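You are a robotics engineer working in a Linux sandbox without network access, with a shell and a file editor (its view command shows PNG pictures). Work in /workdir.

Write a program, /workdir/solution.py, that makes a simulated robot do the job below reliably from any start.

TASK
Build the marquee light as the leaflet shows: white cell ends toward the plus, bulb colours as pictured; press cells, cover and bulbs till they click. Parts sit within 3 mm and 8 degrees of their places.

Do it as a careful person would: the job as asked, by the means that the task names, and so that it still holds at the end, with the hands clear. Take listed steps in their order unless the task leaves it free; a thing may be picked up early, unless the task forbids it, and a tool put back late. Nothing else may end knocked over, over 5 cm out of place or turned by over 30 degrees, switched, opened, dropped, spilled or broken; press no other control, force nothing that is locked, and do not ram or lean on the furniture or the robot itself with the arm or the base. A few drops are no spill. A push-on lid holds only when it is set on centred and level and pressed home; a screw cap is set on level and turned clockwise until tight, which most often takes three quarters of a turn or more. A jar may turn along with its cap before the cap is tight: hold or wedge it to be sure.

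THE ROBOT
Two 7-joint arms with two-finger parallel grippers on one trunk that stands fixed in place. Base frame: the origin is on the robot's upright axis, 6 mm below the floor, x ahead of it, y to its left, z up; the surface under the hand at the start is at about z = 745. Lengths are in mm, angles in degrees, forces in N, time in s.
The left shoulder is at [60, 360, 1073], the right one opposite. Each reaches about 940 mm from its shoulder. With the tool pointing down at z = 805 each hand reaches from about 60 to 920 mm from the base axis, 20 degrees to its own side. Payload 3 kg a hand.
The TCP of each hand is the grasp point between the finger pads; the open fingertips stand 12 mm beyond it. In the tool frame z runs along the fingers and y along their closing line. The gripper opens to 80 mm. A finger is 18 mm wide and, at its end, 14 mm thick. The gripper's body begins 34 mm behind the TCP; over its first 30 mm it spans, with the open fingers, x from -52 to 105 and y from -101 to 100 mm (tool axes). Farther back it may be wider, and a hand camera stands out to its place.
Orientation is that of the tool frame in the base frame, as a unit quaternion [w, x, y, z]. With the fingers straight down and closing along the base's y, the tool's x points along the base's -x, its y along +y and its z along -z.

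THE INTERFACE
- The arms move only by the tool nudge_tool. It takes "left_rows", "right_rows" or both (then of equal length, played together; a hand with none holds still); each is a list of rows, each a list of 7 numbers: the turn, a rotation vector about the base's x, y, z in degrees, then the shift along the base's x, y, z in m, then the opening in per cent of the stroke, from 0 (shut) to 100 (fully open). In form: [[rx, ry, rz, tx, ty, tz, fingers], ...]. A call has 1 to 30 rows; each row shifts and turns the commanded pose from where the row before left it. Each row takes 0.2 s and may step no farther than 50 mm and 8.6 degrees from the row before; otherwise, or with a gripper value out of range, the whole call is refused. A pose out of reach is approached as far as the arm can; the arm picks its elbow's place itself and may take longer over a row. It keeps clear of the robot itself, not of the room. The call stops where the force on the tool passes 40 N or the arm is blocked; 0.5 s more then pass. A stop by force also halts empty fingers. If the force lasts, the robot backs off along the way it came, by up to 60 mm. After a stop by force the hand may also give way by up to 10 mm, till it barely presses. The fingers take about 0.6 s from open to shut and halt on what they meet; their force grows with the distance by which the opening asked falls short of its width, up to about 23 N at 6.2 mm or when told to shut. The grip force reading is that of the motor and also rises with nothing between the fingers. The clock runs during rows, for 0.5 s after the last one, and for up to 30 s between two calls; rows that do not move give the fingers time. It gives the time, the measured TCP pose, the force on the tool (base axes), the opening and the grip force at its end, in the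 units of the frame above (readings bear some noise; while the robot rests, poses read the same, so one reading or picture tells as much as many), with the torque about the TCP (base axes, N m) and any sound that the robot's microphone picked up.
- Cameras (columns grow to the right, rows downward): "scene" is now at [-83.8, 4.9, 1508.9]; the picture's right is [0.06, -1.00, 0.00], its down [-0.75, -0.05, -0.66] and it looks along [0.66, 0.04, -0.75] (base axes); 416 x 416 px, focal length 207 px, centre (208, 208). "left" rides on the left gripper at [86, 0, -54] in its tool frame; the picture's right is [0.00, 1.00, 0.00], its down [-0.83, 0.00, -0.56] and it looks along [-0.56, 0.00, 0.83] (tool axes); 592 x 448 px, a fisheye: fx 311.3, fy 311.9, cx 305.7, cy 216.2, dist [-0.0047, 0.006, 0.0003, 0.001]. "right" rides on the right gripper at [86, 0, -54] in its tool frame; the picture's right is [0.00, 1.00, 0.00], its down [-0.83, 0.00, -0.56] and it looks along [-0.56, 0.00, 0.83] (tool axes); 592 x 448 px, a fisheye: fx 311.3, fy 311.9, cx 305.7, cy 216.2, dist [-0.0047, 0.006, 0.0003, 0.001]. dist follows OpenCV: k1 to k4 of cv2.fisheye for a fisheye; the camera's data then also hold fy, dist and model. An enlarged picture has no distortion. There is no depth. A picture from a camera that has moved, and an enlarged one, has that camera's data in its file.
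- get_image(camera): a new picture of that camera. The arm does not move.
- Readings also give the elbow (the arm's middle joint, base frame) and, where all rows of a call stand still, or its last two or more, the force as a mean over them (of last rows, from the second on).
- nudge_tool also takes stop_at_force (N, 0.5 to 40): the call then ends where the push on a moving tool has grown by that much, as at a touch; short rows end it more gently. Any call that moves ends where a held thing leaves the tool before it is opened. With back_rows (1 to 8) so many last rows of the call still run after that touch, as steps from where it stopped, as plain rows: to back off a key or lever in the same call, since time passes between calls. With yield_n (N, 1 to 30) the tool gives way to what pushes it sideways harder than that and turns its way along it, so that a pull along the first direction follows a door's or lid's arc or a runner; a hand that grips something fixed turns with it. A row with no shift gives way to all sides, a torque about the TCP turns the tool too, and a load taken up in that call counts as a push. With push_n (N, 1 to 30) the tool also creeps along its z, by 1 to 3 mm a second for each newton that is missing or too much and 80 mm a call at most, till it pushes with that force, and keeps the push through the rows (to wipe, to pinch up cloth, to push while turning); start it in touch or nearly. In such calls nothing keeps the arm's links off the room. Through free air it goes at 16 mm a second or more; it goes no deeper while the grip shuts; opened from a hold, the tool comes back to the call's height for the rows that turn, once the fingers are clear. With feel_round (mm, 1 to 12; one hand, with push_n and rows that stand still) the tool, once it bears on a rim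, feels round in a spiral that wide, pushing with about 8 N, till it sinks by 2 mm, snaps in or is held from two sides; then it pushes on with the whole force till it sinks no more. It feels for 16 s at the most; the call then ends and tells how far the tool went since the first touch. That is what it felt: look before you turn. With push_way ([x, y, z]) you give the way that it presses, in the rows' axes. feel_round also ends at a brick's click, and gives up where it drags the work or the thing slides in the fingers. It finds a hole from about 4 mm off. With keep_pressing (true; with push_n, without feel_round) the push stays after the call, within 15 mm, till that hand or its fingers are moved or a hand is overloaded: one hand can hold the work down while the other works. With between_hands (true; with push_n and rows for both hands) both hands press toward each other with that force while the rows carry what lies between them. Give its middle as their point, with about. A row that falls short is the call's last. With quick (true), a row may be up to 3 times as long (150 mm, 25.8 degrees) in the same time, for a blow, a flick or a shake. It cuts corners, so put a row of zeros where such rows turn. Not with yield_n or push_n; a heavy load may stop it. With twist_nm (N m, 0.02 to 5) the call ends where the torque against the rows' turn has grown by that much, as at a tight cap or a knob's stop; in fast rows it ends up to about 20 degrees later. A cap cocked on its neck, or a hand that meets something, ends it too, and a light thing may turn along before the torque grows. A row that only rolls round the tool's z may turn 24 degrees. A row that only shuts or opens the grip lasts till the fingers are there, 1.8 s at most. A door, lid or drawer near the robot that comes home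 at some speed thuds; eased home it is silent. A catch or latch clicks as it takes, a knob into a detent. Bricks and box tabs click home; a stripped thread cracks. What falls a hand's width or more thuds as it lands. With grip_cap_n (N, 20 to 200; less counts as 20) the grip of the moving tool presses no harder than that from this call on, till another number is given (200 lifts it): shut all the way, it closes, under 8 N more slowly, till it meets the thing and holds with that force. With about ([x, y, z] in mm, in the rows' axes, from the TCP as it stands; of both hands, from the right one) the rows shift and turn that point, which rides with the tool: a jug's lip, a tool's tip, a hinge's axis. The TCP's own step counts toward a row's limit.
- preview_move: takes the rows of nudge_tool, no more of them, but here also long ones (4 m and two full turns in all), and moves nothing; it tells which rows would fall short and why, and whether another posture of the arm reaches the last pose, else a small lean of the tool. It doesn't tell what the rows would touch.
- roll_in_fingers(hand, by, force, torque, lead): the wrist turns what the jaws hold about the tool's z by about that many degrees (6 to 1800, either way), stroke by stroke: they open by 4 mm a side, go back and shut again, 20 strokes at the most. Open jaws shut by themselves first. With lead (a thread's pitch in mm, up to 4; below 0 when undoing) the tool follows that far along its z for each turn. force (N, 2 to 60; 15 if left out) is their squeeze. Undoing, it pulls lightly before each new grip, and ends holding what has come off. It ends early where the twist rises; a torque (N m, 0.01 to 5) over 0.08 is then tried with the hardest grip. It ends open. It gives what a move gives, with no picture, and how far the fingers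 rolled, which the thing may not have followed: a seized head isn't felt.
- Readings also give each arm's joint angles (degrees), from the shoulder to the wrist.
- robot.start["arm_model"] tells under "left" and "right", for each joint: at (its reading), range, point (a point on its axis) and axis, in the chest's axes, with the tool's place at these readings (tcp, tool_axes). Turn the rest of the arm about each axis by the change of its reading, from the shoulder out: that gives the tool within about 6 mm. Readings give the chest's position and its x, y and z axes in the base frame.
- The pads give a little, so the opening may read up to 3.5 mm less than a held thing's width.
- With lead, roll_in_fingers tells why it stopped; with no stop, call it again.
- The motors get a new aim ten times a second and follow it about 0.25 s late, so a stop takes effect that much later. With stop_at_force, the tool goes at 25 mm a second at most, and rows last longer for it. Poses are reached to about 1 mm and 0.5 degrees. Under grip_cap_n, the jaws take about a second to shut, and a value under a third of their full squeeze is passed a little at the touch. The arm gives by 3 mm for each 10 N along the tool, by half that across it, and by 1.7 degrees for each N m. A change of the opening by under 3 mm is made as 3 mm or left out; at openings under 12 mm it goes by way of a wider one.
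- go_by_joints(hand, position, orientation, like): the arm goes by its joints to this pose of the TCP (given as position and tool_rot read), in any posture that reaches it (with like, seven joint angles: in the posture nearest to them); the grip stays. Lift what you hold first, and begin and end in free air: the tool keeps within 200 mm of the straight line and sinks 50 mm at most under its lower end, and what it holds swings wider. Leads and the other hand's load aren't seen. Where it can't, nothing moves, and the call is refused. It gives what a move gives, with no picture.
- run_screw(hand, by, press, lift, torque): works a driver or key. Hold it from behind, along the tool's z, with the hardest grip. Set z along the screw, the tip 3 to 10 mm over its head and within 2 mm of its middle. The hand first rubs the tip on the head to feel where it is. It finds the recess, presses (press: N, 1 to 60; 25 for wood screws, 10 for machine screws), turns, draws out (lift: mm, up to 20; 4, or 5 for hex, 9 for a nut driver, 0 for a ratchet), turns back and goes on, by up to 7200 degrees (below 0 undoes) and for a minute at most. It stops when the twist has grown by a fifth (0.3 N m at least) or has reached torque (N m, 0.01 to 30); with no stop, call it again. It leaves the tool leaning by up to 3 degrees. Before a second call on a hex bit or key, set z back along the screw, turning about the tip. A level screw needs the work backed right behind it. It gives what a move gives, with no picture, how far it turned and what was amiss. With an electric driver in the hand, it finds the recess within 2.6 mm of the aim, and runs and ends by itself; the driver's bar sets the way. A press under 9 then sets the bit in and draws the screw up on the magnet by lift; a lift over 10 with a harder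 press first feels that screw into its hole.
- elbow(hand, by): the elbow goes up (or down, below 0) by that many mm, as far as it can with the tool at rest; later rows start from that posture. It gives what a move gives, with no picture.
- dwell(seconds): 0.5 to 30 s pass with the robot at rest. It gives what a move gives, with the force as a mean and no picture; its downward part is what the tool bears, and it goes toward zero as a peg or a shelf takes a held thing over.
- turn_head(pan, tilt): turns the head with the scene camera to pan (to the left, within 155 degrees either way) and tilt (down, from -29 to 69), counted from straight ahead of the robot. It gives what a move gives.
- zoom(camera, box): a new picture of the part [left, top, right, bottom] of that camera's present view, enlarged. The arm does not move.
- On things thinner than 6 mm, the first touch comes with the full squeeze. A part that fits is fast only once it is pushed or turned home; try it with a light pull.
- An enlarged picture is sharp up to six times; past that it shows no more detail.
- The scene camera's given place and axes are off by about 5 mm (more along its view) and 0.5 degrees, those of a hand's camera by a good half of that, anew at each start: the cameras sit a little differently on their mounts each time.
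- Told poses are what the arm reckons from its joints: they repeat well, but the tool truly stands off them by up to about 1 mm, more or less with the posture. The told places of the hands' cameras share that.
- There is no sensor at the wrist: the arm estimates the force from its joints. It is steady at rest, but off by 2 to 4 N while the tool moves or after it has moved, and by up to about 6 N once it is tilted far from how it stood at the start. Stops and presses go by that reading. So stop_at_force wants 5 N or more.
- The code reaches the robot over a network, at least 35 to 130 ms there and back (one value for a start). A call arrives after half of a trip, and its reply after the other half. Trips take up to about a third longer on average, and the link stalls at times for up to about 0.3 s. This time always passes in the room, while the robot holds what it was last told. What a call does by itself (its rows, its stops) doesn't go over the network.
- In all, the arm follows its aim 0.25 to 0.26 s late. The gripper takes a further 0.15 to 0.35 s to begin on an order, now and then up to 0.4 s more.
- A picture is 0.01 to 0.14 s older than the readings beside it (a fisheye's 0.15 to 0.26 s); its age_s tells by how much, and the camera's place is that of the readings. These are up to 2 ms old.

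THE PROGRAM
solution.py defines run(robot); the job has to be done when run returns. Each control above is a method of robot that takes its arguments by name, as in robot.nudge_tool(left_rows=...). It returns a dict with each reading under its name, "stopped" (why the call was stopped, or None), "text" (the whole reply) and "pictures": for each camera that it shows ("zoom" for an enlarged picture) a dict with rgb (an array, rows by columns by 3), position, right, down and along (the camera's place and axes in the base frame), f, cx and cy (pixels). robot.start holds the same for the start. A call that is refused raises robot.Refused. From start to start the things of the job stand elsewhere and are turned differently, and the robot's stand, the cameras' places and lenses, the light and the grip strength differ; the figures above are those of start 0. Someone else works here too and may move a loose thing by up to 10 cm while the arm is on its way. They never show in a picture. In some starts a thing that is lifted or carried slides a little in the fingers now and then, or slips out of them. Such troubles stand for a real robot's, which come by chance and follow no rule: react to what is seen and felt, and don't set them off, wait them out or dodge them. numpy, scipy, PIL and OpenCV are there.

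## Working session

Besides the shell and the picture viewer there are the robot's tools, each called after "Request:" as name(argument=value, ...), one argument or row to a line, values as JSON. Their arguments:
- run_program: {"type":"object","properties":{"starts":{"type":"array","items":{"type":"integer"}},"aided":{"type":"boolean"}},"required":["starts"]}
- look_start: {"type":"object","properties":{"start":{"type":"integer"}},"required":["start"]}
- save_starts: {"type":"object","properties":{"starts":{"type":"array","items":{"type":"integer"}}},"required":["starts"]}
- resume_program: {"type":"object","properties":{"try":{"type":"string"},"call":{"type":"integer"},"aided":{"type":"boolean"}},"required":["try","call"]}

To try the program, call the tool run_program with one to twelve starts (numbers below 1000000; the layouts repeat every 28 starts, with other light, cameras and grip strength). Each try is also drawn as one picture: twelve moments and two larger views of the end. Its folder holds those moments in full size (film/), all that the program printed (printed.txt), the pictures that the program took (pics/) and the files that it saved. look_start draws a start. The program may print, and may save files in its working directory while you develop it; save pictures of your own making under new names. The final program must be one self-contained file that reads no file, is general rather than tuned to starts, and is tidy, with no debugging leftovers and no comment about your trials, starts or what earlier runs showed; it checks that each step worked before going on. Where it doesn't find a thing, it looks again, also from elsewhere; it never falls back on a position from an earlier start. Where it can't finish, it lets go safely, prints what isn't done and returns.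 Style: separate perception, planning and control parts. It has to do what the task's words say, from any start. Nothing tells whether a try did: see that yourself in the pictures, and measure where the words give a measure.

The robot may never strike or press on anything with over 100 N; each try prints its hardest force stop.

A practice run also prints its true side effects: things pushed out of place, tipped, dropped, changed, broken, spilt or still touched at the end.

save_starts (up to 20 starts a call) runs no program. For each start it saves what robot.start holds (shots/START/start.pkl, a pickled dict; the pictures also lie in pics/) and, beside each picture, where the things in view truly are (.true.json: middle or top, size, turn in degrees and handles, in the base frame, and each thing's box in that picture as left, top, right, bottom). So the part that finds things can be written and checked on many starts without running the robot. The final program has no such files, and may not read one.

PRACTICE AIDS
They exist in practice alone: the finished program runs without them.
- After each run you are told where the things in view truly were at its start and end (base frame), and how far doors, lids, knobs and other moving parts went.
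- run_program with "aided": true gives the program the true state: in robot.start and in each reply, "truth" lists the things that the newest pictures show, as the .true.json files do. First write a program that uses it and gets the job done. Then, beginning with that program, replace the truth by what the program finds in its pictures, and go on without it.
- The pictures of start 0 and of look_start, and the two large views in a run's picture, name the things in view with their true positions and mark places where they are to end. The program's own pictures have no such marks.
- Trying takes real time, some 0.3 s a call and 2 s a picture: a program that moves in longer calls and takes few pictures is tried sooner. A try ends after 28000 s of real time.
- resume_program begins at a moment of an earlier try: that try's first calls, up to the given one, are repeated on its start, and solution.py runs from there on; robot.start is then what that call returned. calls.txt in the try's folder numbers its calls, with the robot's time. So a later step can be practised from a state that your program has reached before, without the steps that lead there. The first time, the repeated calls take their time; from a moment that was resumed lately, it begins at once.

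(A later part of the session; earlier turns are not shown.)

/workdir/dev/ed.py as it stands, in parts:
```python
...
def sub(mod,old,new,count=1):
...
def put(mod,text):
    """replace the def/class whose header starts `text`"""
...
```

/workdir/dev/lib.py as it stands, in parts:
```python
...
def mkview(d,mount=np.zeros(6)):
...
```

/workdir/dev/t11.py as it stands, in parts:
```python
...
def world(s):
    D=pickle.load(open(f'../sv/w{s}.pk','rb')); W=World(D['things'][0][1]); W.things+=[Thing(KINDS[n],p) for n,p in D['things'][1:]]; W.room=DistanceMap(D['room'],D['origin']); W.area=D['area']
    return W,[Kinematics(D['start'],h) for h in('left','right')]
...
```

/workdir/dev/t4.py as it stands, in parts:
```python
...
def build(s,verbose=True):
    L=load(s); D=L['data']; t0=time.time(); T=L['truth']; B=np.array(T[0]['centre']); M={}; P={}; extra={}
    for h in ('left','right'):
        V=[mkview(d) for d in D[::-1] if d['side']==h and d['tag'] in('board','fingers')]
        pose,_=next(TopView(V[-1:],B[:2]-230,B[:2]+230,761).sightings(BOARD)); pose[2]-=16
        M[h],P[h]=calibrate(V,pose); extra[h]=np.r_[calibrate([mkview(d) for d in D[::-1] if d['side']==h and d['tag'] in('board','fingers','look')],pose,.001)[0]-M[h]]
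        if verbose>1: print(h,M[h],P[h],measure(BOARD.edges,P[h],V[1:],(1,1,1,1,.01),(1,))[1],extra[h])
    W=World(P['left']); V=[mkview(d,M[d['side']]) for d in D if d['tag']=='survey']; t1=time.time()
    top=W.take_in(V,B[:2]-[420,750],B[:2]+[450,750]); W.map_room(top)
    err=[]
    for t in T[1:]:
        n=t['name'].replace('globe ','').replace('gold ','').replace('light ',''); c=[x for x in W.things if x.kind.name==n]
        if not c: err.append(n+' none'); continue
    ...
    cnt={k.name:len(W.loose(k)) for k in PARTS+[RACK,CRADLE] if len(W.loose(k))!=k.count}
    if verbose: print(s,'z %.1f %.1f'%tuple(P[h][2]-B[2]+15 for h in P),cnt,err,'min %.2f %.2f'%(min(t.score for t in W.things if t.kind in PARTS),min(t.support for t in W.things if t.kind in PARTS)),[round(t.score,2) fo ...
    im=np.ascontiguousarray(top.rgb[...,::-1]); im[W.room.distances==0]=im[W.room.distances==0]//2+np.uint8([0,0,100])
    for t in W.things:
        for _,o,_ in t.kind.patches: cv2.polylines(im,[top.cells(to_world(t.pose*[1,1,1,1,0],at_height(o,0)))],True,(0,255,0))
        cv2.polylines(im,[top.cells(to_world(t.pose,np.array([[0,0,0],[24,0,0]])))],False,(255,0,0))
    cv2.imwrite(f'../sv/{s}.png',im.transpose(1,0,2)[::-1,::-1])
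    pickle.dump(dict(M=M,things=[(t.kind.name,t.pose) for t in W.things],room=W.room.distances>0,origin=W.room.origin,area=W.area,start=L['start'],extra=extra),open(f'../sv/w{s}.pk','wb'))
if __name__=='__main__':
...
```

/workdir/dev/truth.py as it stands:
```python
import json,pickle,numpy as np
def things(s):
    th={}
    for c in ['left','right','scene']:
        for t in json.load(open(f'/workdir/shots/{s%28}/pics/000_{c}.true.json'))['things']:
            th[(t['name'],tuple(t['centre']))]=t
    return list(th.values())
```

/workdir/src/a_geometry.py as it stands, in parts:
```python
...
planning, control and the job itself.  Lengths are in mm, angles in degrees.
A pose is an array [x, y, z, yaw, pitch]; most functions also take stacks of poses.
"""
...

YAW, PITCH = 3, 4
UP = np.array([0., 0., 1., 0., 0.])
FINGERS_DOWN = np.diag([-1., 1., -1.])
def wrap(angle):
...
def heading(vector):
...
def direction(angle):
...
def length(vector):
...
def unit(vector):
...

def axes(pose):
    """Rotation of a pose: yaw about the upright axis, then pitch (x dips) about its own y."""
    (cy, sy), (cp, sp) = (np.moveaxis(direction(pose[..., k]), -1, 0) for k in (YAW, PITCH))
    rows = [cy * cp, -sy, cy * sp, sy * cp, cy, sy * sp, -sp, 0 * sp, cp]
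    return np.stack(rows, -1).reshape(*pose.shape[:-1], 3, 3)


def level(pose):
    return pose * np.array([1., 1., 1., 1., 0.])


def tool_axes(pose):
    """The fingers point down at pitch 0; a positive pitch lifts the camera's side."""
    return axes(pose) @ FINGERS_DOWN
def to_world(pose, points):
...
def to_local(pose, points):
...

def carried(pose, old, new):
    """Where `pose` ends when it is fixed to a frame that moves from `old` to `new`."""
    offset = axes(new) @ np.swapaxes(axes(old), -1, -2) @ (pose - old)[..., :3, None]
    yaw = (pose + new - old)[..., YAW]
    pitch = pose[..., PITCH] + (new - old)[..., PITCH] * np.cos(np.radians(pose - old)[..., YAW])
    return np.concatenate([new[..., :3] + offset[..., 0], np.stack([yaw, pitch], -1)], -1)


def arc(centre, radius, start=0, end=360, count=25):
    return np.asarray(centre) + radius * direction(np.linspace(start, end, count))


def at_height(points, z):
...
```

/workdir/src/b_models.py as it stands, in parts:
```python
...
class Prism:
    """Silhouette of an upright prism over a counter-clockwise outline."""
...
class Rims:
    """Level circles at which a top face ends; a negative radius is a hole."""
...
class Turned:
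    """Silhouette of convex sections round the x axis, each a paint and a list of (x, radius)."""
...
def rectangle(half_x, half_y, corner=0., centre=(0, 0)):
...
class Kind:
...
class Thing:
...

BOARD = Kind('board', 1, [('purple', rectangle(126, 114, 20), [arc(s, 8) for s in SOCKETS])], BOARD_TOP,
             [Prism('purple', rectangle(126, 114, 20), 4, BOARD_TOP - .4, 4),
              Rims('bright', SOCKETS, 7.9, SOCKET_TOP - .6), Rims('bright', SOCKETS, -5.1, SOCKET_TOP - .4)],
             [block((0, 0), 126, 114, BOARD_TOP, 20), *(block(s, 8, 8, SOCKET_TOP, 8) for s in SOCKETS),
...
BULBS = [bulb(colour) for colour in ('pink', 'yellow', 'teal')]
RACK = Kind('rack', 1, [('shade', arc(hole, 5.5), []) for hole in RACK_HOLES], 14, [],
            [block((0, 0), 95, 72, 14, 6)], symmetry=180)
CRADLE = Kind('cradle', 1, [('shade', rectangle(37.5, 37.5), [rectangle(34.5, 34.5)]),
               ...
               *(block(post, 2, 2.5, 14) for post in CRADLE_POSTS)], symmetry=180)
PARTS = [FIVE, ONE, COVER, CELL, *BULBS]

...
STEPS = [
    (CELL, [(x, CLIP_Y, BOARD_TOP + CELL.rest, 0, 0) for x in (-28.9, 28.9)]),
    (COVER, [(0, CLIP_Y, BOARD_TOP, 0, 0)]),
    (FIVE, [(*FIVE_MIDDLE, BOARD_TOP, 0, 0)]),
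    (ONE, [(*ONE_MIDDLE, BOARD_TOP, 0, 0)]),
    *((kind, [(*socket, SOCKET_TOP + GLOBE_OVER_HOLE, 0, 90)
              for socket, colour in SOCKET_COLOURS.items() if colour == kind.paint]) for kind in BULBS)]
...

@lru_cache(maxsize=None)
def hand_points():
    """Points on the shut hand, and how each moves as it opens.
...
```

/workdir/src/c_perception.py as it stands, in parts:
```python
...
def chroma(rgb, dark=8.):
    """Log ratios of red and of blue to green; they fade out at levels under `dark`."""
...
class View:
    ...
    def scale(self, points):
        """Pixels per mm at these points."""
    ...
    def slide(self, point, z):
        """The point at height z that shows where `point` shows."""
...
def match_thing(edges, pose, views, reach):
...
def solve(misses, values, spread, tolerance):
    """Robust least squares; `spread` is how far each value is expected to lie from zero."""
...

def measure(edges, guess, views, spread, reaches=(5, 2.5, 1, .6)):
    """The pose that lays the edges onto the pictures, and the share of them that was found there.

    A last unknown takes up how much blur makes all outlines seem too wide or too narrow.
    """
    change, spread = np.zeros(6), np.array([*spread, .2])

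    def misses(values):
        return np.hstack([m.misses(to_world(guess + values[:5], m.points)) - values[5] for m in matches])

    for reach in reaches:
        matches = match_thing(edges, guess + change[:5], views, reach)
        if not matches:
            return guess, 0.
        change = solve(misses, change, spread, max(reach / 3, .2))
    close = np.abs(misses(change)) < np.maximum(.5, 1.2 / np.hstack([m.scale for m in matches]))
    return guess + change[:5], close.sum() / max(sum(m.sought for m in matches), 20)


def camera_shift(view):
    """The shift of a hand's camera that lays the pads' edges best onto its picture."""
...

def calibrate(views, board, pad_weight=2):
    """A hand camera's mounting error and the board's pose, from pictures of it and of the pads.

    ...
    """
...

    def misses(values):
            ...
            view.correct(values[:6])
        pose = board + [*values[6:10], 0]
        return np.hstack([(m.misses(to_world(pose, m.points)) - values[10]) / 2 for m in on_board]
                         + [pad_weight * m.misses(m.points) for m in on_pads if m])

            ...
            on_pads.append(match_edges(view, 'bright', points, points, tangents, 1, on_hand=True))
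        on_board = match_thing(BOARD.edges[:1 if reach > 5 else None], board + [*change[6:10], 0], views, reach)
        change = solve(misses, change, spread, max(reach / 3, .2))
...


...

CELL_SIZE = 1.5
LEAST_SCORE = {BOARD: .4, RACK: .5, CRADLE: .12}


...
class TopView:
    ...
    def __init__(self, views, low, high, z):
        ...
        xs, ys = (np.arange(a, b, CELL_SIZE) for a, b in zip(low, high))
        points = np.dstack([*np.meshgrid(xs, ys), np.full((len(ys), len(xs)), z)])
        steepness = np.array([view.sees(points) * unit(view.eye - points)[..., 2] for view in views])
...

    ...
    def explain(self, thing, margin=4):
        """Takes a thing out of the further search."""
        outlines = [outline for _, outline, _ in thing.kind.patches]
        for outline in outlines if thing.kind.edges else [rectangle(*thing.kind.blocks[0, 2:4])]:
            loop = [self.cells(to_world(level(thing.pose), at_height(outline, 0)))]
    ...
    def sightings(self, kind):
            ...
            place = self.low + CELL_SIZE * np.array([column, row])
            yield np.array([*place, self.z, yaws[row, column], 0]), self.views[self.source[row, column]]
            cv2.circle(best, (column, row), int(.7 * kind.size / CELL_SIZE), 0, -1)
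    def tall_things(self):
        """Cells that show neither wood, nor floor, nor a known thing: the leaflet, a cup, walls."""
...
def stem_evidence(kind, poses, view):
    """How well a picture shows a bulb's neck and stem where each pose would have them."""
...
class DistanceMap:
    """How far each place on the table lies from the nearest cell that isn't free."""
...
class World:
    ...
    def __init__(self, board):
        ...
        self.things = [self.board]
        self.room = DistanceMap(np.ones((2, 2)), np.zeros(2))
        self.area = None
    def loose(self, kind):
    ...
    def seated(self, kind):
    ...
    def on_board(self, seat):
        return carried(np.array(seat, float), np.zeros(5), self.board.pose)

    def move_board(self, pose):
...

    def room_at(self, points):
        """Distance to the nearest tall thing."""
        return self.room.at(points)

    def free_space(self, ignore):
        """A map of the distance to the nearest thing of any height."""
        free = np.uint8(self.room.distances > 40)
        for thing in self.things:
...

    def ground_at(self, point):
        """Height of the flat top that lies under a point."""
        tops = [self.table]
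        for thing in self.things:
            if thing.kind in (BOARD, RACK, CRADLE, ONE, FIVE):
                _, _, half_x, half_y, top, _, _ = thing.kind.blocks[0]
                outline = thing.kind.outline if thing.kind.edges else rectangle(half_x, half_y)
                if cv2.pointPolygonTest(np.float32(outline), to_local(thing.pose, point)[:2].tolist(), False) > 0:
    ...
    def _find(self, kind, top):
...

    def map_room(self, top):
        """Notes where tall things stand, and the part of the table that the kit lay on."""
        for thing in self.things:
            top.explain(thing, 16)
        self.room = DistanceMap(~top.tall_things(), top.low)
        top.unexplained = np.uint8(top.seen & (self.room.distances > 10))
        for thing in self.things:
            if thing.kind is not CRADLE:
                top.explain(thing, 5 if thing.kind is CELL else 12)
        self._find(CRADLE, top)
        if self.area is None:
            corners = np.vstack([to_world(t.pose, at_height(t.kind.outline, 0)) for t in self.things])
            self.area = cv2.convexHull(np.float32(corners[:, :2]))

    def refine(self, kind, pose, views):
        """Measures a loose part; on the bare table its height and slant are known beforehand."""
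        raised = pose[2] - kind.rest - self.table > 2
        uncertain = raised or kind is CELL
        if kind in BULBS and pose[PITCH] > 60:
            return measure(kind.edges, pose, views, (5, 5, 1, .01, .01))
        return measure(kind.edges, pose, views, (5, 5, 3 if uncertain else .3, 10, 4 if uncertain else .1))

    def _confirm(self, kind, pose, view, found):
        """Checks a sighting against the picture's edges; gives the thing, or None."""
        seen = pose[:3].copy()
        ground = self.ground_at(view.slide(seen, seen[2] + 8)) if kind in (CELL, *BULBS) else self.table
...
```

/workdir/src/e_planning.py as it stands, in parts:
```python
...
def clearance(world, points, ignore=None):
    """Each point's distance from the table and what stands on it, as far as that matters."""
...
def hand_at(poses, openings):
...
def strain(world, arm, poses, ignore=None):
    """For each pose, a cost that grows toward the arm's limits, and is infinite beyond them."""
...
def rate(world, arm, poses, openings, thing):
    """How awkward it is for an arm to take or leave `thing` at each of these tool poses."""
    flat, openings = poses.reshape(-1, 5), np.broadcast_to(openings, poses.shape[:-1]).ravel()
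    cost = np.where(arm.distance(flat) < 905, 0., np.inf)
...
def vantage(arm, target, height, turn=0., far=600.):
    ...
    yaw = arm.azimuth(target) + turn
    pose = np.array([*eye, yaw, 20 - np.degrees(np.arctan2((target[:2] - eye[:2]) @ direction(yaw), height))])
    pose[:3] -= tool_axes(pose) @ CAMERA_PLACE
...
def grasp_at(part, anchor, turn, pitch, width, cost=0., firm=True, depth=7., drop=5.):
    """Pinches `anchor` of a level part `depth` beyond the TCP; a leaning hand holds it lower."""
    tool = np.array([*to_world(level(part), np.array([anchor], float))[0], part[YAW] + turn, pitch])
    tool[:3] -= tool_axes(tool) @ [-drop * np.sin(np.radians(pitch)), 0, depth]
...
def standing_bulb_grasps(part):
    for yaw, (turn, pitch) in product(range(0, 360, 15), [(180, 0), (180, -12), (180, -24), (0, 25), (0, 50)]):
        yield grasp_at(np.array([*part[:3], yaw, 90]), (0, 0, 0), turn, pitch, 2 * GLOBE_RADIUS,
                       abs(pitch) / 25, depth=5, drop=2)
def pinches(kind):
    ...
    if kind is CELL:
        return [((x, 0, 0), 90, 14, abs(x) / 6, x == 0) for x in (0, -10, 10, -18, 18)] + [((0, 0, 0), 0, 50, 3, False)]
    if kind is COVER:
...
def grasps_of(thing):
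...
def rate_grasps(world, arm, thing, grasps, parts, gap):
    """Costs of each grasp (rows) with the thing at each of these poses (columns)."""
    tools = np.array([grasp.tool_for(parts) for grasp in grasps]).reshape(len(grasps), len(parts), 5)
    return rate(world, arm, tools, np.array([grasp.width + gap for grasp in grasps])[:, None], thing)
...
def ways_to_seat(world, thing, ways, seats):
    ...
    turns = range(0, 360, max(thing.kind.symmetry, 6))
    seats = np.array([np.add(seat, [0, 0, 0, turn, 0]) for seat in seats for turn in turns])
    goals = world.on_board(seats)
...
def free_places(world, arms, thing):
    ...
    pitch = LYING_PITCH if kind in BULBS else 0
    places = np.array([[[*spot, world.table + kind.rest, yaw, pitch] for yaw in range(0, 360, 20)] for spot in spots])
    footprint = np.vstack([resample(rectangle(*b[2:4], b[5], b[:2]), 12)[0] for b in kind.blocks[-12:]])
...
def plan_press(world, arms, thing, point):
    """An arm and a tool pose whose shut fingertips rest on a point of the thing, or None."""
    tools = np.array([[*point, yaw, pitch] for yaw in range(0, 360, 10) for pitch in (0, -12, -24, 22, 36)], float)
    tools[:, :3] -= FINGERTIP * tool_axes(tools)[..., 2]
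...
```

```bash
cd /workdir/dev && cat > p2.py <<'E'
from ed import *
# ---- geometry
sub('a','A pose is an array [x, y, z, yaw, pitch];','A pose is an array [x, y, z, yaw, pitch, roll];')
sub('a','''YAW, PITCH = 3, 4
UP = np.array([0., 0., 1., 0., 0.])''','''YAW, PITCH, ROLL = 3, 4, 5
UP = np.array([0., 0., 1., 0., 0., 0.])''')
put('a','''
def axes(pose):
    """Rotation of a pose: yaw about the upright axis, then roll about x, then pitch (x dips) about y."""
    turns = Rotation.from_euler('ZXY', pose[..., [YAW, ROLL, PITCH]].reshape(-1, 3), degrees=True)
    return turns.as_matrix().reshape(*pose.shape[:-1], 3, 3)


def angles(turn):
    """Yaw, pitch and roll of a rotation matrix."""
    return np.degrees(np.stack([np.arctan2(-turn[..., 0, 1], turn[..., 1, 1]),
                                np.arctan2(-turn[..., 2, 0], turn[..., 2, 2]),
                                np.arcsin(np.clip(turn[..., 2, 1], -1, 1))], -1))
''')
sub('a','def axes(pose):','''def pose_of(x, y, z, yaw=0., pitch=0.):
    return np.array([x, y, z, yaw, pitch, 0.])


def axes(pose):''')
sub('a','[1., 1., 1., 1., 0.]','[1., 1., 1., 1., 0., 0.]')
put('a','''
def carried(pose, old, new):
    """Where `pose` ends when it is fixed to a frame that moves from `old` to `new`."""
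    turn = axes(new) @ np.swapaxes(axes(old), -1, -2)
    offset = turn @ (pose - old)[..., :3, None]
    return np.concatenate([new[..., :3] + offset[..., 0], angles(turn @ axes(pose))], -1)


def difference(pose, other):
    return np.concatenate([(pose - other)[..., :3], wrap(pose - other)[..., 3:]], -1)
''')
# ---- models
sub('b',"for hole in RACK_HOLES], 14, [],\n            [block","for hole in RACK_HOLES], 14,\n            [Rims('bright', RACK_HOLES, -5.5, 14, whole=True)], [block")
sub('b',"PARTS = [FIVE, ONE, COVER, CELL, *BULBS]","PARTS, HOLDERS = [FIVE, ONE, COVER, CELL, *BULBS], [RACK, CRADLE]")
sub('b',"[(x, CLIP_Y, BOARD_TOP + CELL.rest, 0, 0)","[pose_of(x, CLIP_Y, BOARD_TOP + CELL.rest)")
sub('b',"[(0, CLIP_Y, BOARD_TOP, 0, 0)]","[pose_of(0, CLIP_Y, BOARD_TOP)]")
sub('b',"[(*FIVE_MIDDLE, BOARD_TOP, 0, 0)]","[pose_of(*FIVE_MIDDLE, BOARD_TOP)]")
sub('b',"[(*ONE_MIDDLE, BOARD_TOP, 0, 0)]","[pose_of(*ONE_MIDDLE, BOARD_TOP)]")
sub('b',"[(*socket, SOCKET_TOP + GLOBE_OVER_HOLE, 0, 90)","[pose_of(*socket, SOCKET_TOP + GLOBE_OVER_HOLE, pitch=90)")
sub('b','''             [Prism('purple', rectangle(126, 114, 20), 4, BOARD_TOP - .4, 4),
              Rims('bright', SOCKETS, 7.9, SOCKET_TOP - .6), Rims('bright', SOCKETS, -5.1, SOCKET_TOP - .4)],''','''             [Prism('purple', rectangle(126, 114, 20), 4, BOARD_TOP - .4, 4), *socket_rims(SOCKETS)],''')
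sub('b','''BOARD = Kind(''','''def socket_rims(sockets):
    return [Rims('bright', sockets, 7.9, SOCKET_TOP - .6), Rims('bright', sockets, -5.1, SOCKET_TOP - .4)]


BOARD = Kind(''')
# ---- perception
put('c','''
def measure(edges, guess, views, spread, reaches=(5, 2.5, 1, .6)):
    """The pose that lays the edges onto the pictures, and the share of them that was found there.

    A last unknown takes up how much blur makes all outlines seem too wide or too narrow.
    """
    change, spread = np.zeros(7), np.maximum([*spread, min(.2, .7 / views[0].scale(guess[:3]))], .01)

    def misses(values):
        turn, place = axes(guess + values[:6]), guess[:3] + values[:3]
        return np.hstack([m.misses(m.points @ turn.T + place) for m in matches]) - values[6]

    for reach in reaches:
        matches = match_thing(edges, guess + change[:6], views, reach)
        if not matches:
            return guess, 0.
        change = solve(misses, change, spread, max(reach / 3, .2))
    close = np.abs(misses(change)) < np.maximum(.5, 1.2 / np.hstack([m.scale for m in matches]))
    return guess + change[:6], close.sum() / max(sum(m.sought for m in matches), 20)
''')
sub('c','def calibrate(views, board, pad_weight=2):','def calibrate(views, board):')
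sub('c','[pad_weight * m.misses(m.points)','[m.misses(m.points)')
sub('c','[*values[6:10], 0]','[*values[6:10], 0, 0]')
sub('c','[*change[6:10], 0]','[*change[6:10], 0, 0]',2)
sub('c','np.array([*place, self.z, yaws[row, column], 0])','pose_of(*place, self.z, yaws[row, column])')
sub('c','outlines if thing.kind.edges else [rectangle(*thing.kind.blocks[0, 2:4])]','[rectangle(*thing.kind.blocks[0, 2:4])] if thing.kind in HOLDERS else outlines')
sub('c','thing.kind.outline if thing.kind.edges else rectangle(half_x, half_y)','rectangle(half_x, half_y) if thing.kind in HOLDERS else thing.kind.outline')
sub('c','carried(np.array(seat, float), np.zeros(5), self.board.pose)','carried(seat, np.zeros(6), self.board.pose)')
sub('c','self.room = DistanceMap(np.ones((2, 2)), np.zeros(2))','self.room = self.leaflet = DistanceMap(np.ones((2, 2)), np.zeros(2))\n        self.lean = np.zeros(2)')
put('c','''
    def room_at(self, points):
        """Level distance to the nearest tall thing."""
        leaned = points[..., :2] - self.lean * (points[..., 2:3] - self.table)
        return np.minimum(self.room.at(points), self.leaflet.at(leaned))
''')
sub('c','np.uint8(self.room.distances > 40)','np.uint8(np.minimum(self.room.distances, self.leaflet.distances) > 40)')
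put('c','''
    def map_room(self, top):
        """Notes where tall things and the cradle stand, and the part of the table that the kit lay on.

        The tall thing next to the board is the leaflet, which leans away from it.
        """
        for thing in self.things:
            top.explain(thing, 16)
        tall, middle = top.tall_things(), self.board.pose[:2]
        anything = DistanceMap(~tall, top.low)
        ring = direction(np.arange(360))
        back = -unit(anything.at(middle + 60 * ring) @ ring)
        ahead, aside = np.moveaxis(to_local(pose_of(*middle, 0, heading(back)), top.points), -1, 0)[:2]
        behind_board = (ahead > 0) & (np.abs(aside) < 280)
        self.leaflet, self.room = (DistanceMap(~(tall & part), top.low) for part in (behind_board, ~behind_board))
        self.lean = LEAFLET_LEAN * back
        top.unexplained = np.uint8(top.seen & (anything.distances > 10))
        for thing in self.things:
            if thing.kind is not CRADLE:
                top.explain(thing, 5 if thing.kind is CELL else 12)
        self._find(CRADLE, top)
        if self.area is None:
            corners = np.vstack([to_world(t.pose, at_height(t.kind.outline, 0)) for t in self.things if t.kind.edges])
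            self.area = cv2.convexHull(np.float32(corners[:, :2]))
''')
sub('c',"CELL_SIZE = 1.5\n","CELL_SIZE = 1.5\nLEAFLET_LEAN = .4\n")
sub('c',"        points = np.dstack([*np.meshgrid","        self.points = points = np.dstack([*np.meshgrid")
put('c','''
    def refine(self, kind, pose, views):
        """Measures a loose thing; on the bare table its height and slant are known beforehand."""
        if pose[PITCH] > 60:
            return measure(kind.edges, pose, views, (5, 5, 1, 0, 0, 0))
        if pose[2] - kind.rest - self.table > 2 or kind is CELL:
            return measure(kind.edges, pose, views, (5, 5, 3, 10, 4, 0 if kind.rest else 4))
        return measure(kind.edges, pose, views, (5, 5, .3, 10, 0, 0))
''')
put('c','''
    def _confirm(self, kind, sighting, view, found):
        """Checks a sighting against the picture's edges; gives the thing, or None."""
        seen = sighting[:3]
        if any(length(view.slide(t.pose[:3], seen[2]) - seen) < .5 * kind.size for t in found + self.seated(kind)):
            return None
        ground = self.ground_at(view.slide(seen, seen[2] + 8), kind)
        fits = []
        for rise in (0, 10) if ground > self.table and kind not in BULBS else (0,):
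            place = view.slide(seen, ground + rise + kind.rest + kind.top) - kind.top * UP[:3]
            pose = self._bulb_pose(kind, place, view) if kind in BULBS else pose_of(*place, sighting[YAW])
            fits.append(self.refine(kind, pose, [view]) if kind.edges else (pose, 1))
        pose, support = max(fits, key=lambda fit: fit[1])
        thing = Thing(kind, pose)
        thing.support = support
        return thing if support > LEAST_SUPPORT else None
''')
sub('c',"LEAST_SCORE = ","LEAST_SUPPORT = .5\nLEAST_SCORE = ")
put('c','''
    def _bulb_pose(self, kind, place, view):
        globe = Turned((kind.paint, arc((0, 0), GLOBE_RADIUS, 0, 180, 19)))
        place = measure([globe], pose_of(*place), [view], (5, 5, .3, 0, 0, 0), (3, 1.5, .6))[0][:3]
        for rack in self.loose(RACK):
            holes = to_world(rack.pose, at_height(RACK_HOLES, RACK.top + GLOBE_OVER_HOLE))
            standing = pose_of(*view.slide(place, holes[0, 2]), pitch=90)
            if length(holes - standing[:3]).min() < 5:
                return standing
        lying = np.array([pose_of(*place, yaw, LYING_PITCH) for yaw in range(0, 360, 5)])
        return lying[ndimage.gaussian_filter1d(stem_evidence(kind, lying, view), 1, mode='wrap').argmax()]
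''')
sub('c','''    def ground_at(self, point):
        """Height of the flat top that lies under a point."""''','''    def ground_at(self, point, kind):
        """Height of the flat top on which a thing of this kind would lie at a point."""''')
sub('c','if thing.kind in (BOARD, RACK, CRADLE, ONE, FIVE):','if thing.kind in (BOARD, RACK, CRADLE, ONE, FIVE) and thing.kind is not kind:')
sub('c','''    def room_at(self, points):''','''    def open_seats(self, seats):
        taken = np.array([thing.seat[:3] for thing in self.things if thing.seat is not None]).reshape(-1, 3)
        return [seat for seat in seats if all(length(taken - seat[:3]) > 1)]

    def follow_board(self, views):
        """Measures the board anew by its outline and open sockets; False if it isn't where it was."""
        sockets = [seat[:2] for kind, seats in STEPS if kind in BULBS for seat in self.open_seats(seats)]
        edges = BOARD.edges[:1] + (socket_rims(sockets) if sockets else [])
        pose, _ = measure(edges[:1], self.board.pose, views, (5, 5, .3, 2, 0, 0), (6, 3))
        pose, support = measure(edges, pose, views, (2, 2, 1, 1, 0, 0), (1.5, 1, .6))
        self.board.support = support
        if support > .4:
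            self.move_board(pose)
        return support > .4

    def room_at(self, points):''')
sub('c','''@lru_cache(maxsize=None)
def stencils''','''def board_in_scene(picture):
    """Roughly where the head's camera sees the board, or None."""
    a, b = chroma(picture['rgb'])
    _, _, stats, centres = cv2.connectedComponentsWithStats(np.uint8((b > .25) & (b > a) & (a > .1)))
    frame = np.array([picture[name] for name in ('right', 'down', 'along')])
    rays = at_height((centres[1:] - [picture['cx'], picture['cy']]) / picture['f'], 1) @ frame
    places = picture['position'] + rays * (USUAL_TABLE + BOARD_TOP - picture['position'][2]) / rays[:, 2:]
    areas = stats[1:, cv2.CC_STAT_AREA] * (rays[:, 2] < 0) * (length(places[:, :2]) < 1100)
    return places[areas.argmax()] if areas.max(initial=0) > 400 else None


@lru_cache(maxsize=None)
def stencils''')
sub('c',"CELL_SIZE = 1.5\n","USUAL_TABLE = 745.\nCELL_SIZE = 1.5\n")
# ---- planning
sub('e','poses.reshape(-1, 5)','poses.reshape(-1, 6)')
sub('e','len(parts), 5)','len(parts), 6)')
sub('e',"np.array([*eye, yaw, 20 - np.degrees(np.arctan2((target[:2] - eye[:2]) @ direction(yaw), height))])","pose_of(*eye, yaw, 20 - np.degrees(np.arctan2((target[:2] - eye[:2]) @ direction(yaw), height)))")
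sub('e',"np.array([*to_world(level(part), np.array([anchor], float))[0], part[YAW] + turn, pitch])","pose_of(*to_world(level(part), np.array([anchor]))[0], part[YAW] + turn, pitch)")
sub('e',"np.array([*part[:3], yaw, 90])","pose_of(*part[:3], yaw, 90)")
sub('e',"np.add(seat, [0, 0, 0, turn, 0])","seat + pose_of(0, 0, 0, turn)")
sub('e',"[[[*spot, world.table + kind.rest, yaw, pitch] for","[[pose_of(*spot, world.table + kind.rest, yaw, pitch) for")
sub('e',"[[*point, yaw, pitch] for yaw in range(0, 360, 10) for pitch in (0, -12, -24, 22, 36)], float)","[pose_of(*point, yaw, pitch) for yaw in range(0, 360, 10) for pitch in PITCHES])")
sub('e',"""        return [((x, 0, 0), 90, 14, abs(x) / 6, x == 0) for x in (0, -10, 10, -18, 18)] + [((0, 0, 0), 0, 50, 3, False)]""","""        return ([((x, 0, 0), 90, 14, abs(x) / 6, x == 0) for x in (0, -10, 10, -18, 18)]
                + [((0, y, 0), 0, 50, 3 + abs(y) / 2, False) for y in (0, -4, 4, -7, 7)])""")
s=open('t4.py').read().replace("; extra[h]=np.r_[calibrate([mkview(d) for d in D[::-1] if d['side']==h and d['tag'] in('board','fingers','look')],pose,.001)[0]-M[h]]","").replace(",(1,1,1,1,.01),(1,))[1],extra[h]",",(1,1,1,1,0,0),(1,))[1]").replace("t.pose*[1,1,1,1,0]","level(t.pose)").replace("im[W.room.distances==0]=im[W.room.distances==0]//2+np.uint8([0,0,100])","im[W.room.distances==0]=im[W.room.distances==0]//2+np.uint8([0,0,100]); im[W.leaflet.distances==0]=im[W.leaflet.distances==0]//2+np.uint8([100,0,0])").replace("origin=W.room.origin","leaflet=W.leaflet.distances>0,lean=W.lean,origin=W.room.origin"); open('t4.py','w').write(s)
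s=open('t11.py').read().replace("W.area=D['area']","W.area=D['area']; W.leaflet=DistanceMap(D['leaflet'],D['origin']); W.lean=D['lean']"); open('t11.py','w').write(s)
E
python3 p2.py && python3 t4.py 2 28 30 32 50 && python3 t11.py 0 28 30 32 50
```

```text
Traceback (most recent call last):
  File "/workdir/dev/t4.py", line 28, in <module>
    for s in sys.argv[2:]: build(int(s),int(sys.argv[1]))
                           ~~~~~^^^^^^^^^^^^^^^^^^^^^^^^^
  File "/workdir/dev/t4.py", line 7, in build
    pose,_=next(TopView(V[-1:],B[:2]-230,B[:2]+230,761).sightings(BOARD)); pose[2]-=16
           ~~~~^^^^^^^^^^^^^^^^^^^^^^^^^^^^^^^^^^^^^^^^^^^^^^^^^^^^^^^^^^
  File "<string>", line 632, in sightings
  File "<string>", line 588, in stencils
  File "<string>", line 55, in axes
IndexError: index 5 is out of bounds for axis 0 with size 5
```

```bash
cd /workdir/dev && python3 -c "
from ed import *
sub('c','np.array([0, 0, 0, yaw, 0.])','pose_of(0, 0, 0, yaw)')" && python3 t4.py 2 28 30 32 50 && python3 t11.py 0 28 30 32 50
```

```text
left [-1.1  -1.52  0.43  0.16  0.17  0.18] [729.34  96.42 741.98 353.62   0.     0.  ] 0.9912461380020597
right [ 1.92  1.64 -3.16  0.26 -0.22  0.06] [729.21  97.23 742.66 353.51   0.     0.  ] 0.9899497487437185
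28 z -1.0 -0.3 {} [] min 0.67 0.84 [0.79, 0.33] 6.3s
left [-1.98  2.18  0.47  0.07  0.4  -0.28] [648.5  193.03 743.66  87.59   0.     0.  ] 0.99
right [-2.33 -0.45  5.36  0.22  0.17  0.05] [648.56 193.66 741.89  87.27   0.     0.  ] 0.9781059063136456
30 z -0.3 -2.1 {} ['yellow bulb [913.0, -99.0, 753.0] [-6. -8. -0.] -82 tilt 74'] min 0.66 0.72 [0.85, 0.3] 6.4s
left [-3.7  -0.21  6.56  0.21  0.2  -0.38] [595.37 144.45 733.62 255.36   0.     0.  ] 0.9563511525257479
right [-0.1  -0.57  5.76 -0.08  0.04  0.15] [596.26 144.26 734.38 255.11   0.     0.  ] 0.9895884977689638
32 z -1.4 -0.6 {} [] min 0.63 0.74 [0.76, 0.25] 6.4s
left [-1.62 -1.21  5.71  0.06  0.04 -0.05] [677.43 -61.27 745.55  73.21   0.     0.  ] 0.9881013967925505
right [-0.98 -1.78  2.83  0.25 -0.16  0.25] [677.56 -61.49 745.65  73.04   0.     0.  ] 0.9830595482546202
50 z -0.5 -0.3 {} [] min 0.61 0.77 [0.87, 0.25] 6.4s
28 6s !NONE([ 585. -124.  749.  274.   -1.   -0.] r=576)!FAIL l0:5 l0:3 l0:5 l0:3 r45:3 r22:10l50:2 r40:4 l45:2 r45:2 r-24:4 r40:4 r0:9l50:2 r50:2 l50:2 r-24:8 r50:2
30 8s l0:6 !NONE([ 826. -112.  752.  308.   -5.   -0.] r=805)!FAIL l22:4 l0:3 l0:3 r40:3 r0:11l50:2 r-24:3 r45:3 l-12:11l50:2 l40:4 l45:2 !NONE([ 907. -101.  755.  275.   16.   -0.] r=885)!FAIL l-24:4 l45:3 l50:2 l50:2
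32 12s l0:6 l-24:25l0:6 l0:3 l0:4 l-12:7 l-12:10l50:2 l50:2 r-24:11l50:2 r-24:3 l50:2 l50:2 l0:10l50:2 r-24:3 l0:9l50:2 l50:2 r50:2 r50:2
50 10s r0:9 r0:7 r0:3 l0:3 l36:22l0:4 r50:2 r0:9l50:2 r50:2 r50:2 r40:3 r-24:5 r45:3 r0:9r50:2 r0:9l50:2 l50:2 r45:2 r0:9r50:2
```

```bash
cd /workdir/dev && cat > t13.py <<'E'
from t11 import *
def why(W,arms,th,n=6):
    G=grasps_of(th); T=np.array([g.tool for g in G]); P=hand_at(T,np.array([g.width+PICK_GAP for g in G])); C=clearance(W,P,th); S=np.min([strain(W,a,T,th) for a in arms],0)
    print(th.kind.name,th.pose,W.table)
    for i in np.argsort(-C.min(1)+100*~np.isfinite(S))[:n]: print('  ',np.round(G[i].style,0),'%.1f %.1f'%(C[i].min(),S[i]),hand_points()[0][C[i].argmin()],P[i,C[i].argmin()])
    for t in W.things:
        if length(t.pose[:2]-th.pose[:2])<t.kind.size+50 and t is not th: print('   near',t.kind.name,t.pose)
if __name__=='__main__':
    W,arms=world(int(sys.argv[1])); xy=np.array(sys.argv[2:4],float); why(W,arms,min(W.things,key=lambda t:length(t.pose[:2]-xy)))
E
python3 t13.py 28 585 -124; python3 t13.py 30 826 -112
```

```text
cell [ 585.03 -124.21  749.24  273.61   -0.87   -0.  ] 741.9781280794872
   [  0.  -7.   0.  90. -24.   7.] 0.7 0.0 [ 8.7 14.5  2. ] [566.98 -78.26 751.09]
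   [  0.  -7.   0. -90.  22.   7.] 0.6 0.0 [ -8.7 -14.5   2. ] [566.9  -78.26 751.32]
   [  0.  -7.   0.  90. -12.   7.] 0.3 0.0 [ 8.7 14.5  2. ] [566.57 -78.28 752.54]
   [ 0. -7.  0. 90.  0.  7.] 0.3 0.0 [ 8.7 14.   6.1] [566.43 -78.79 750.14]
   [  0.  -7.   0. -90.   0.   7.] 0.3 0.0 [ -8.7 -14.    6.1] [566.43 -78.79 750.14]
   [ 0. -7.  0. 90. 22.  7.] 0.1 0.0 [ -8.7 -15.5  -3. ] [ 591.12 -171.92  755.95]
   near rack [ 663.31 -177.24  742.83   80.92    0.     -0.  ]
   near pink bulb [563.93 -55.38 752.99 262.06  16.    -0.  ]
cell [ 825.88 -112.11  751.51  307.86   -4.69   -0.  ] 743.6588694467808
   [ 0. -7.  0. 90.  0.  7.] 6.8 3.5 [-2.9   0.    8.03] [ 842.59 -140.29  750.48]
   [  0.  -4.   0.  90. -12.   7.] 6.5 0.2 [2.9  0.   8.03] [ 841.4  -141.21  750.11]
   [  0.   7.   0.  90. -12.   7.] 6.5 0.5 [2.9  0.   8.03] [ 850.09 -134.46  750.11]
   [  0.   4.   0.  90. -12.   7.] 6.5 0.4 [2.9  0.   8.03] [ 847.72 -136.31  750.11]
   [  0.   0.   0.  90. -12.   7.] 6.5 0.3 [2.9  0.   8.03] [ 844.56 -138.76  750.11]
   [  0.  -7.   0.  90. -12.   7.] 6.5 0.1 [2.9  0.   8.03] [ 839.03 -143.06  750.11]
   near rack [ 666.05 -101.53  743.87   92.13   -0.      0.  ]
```

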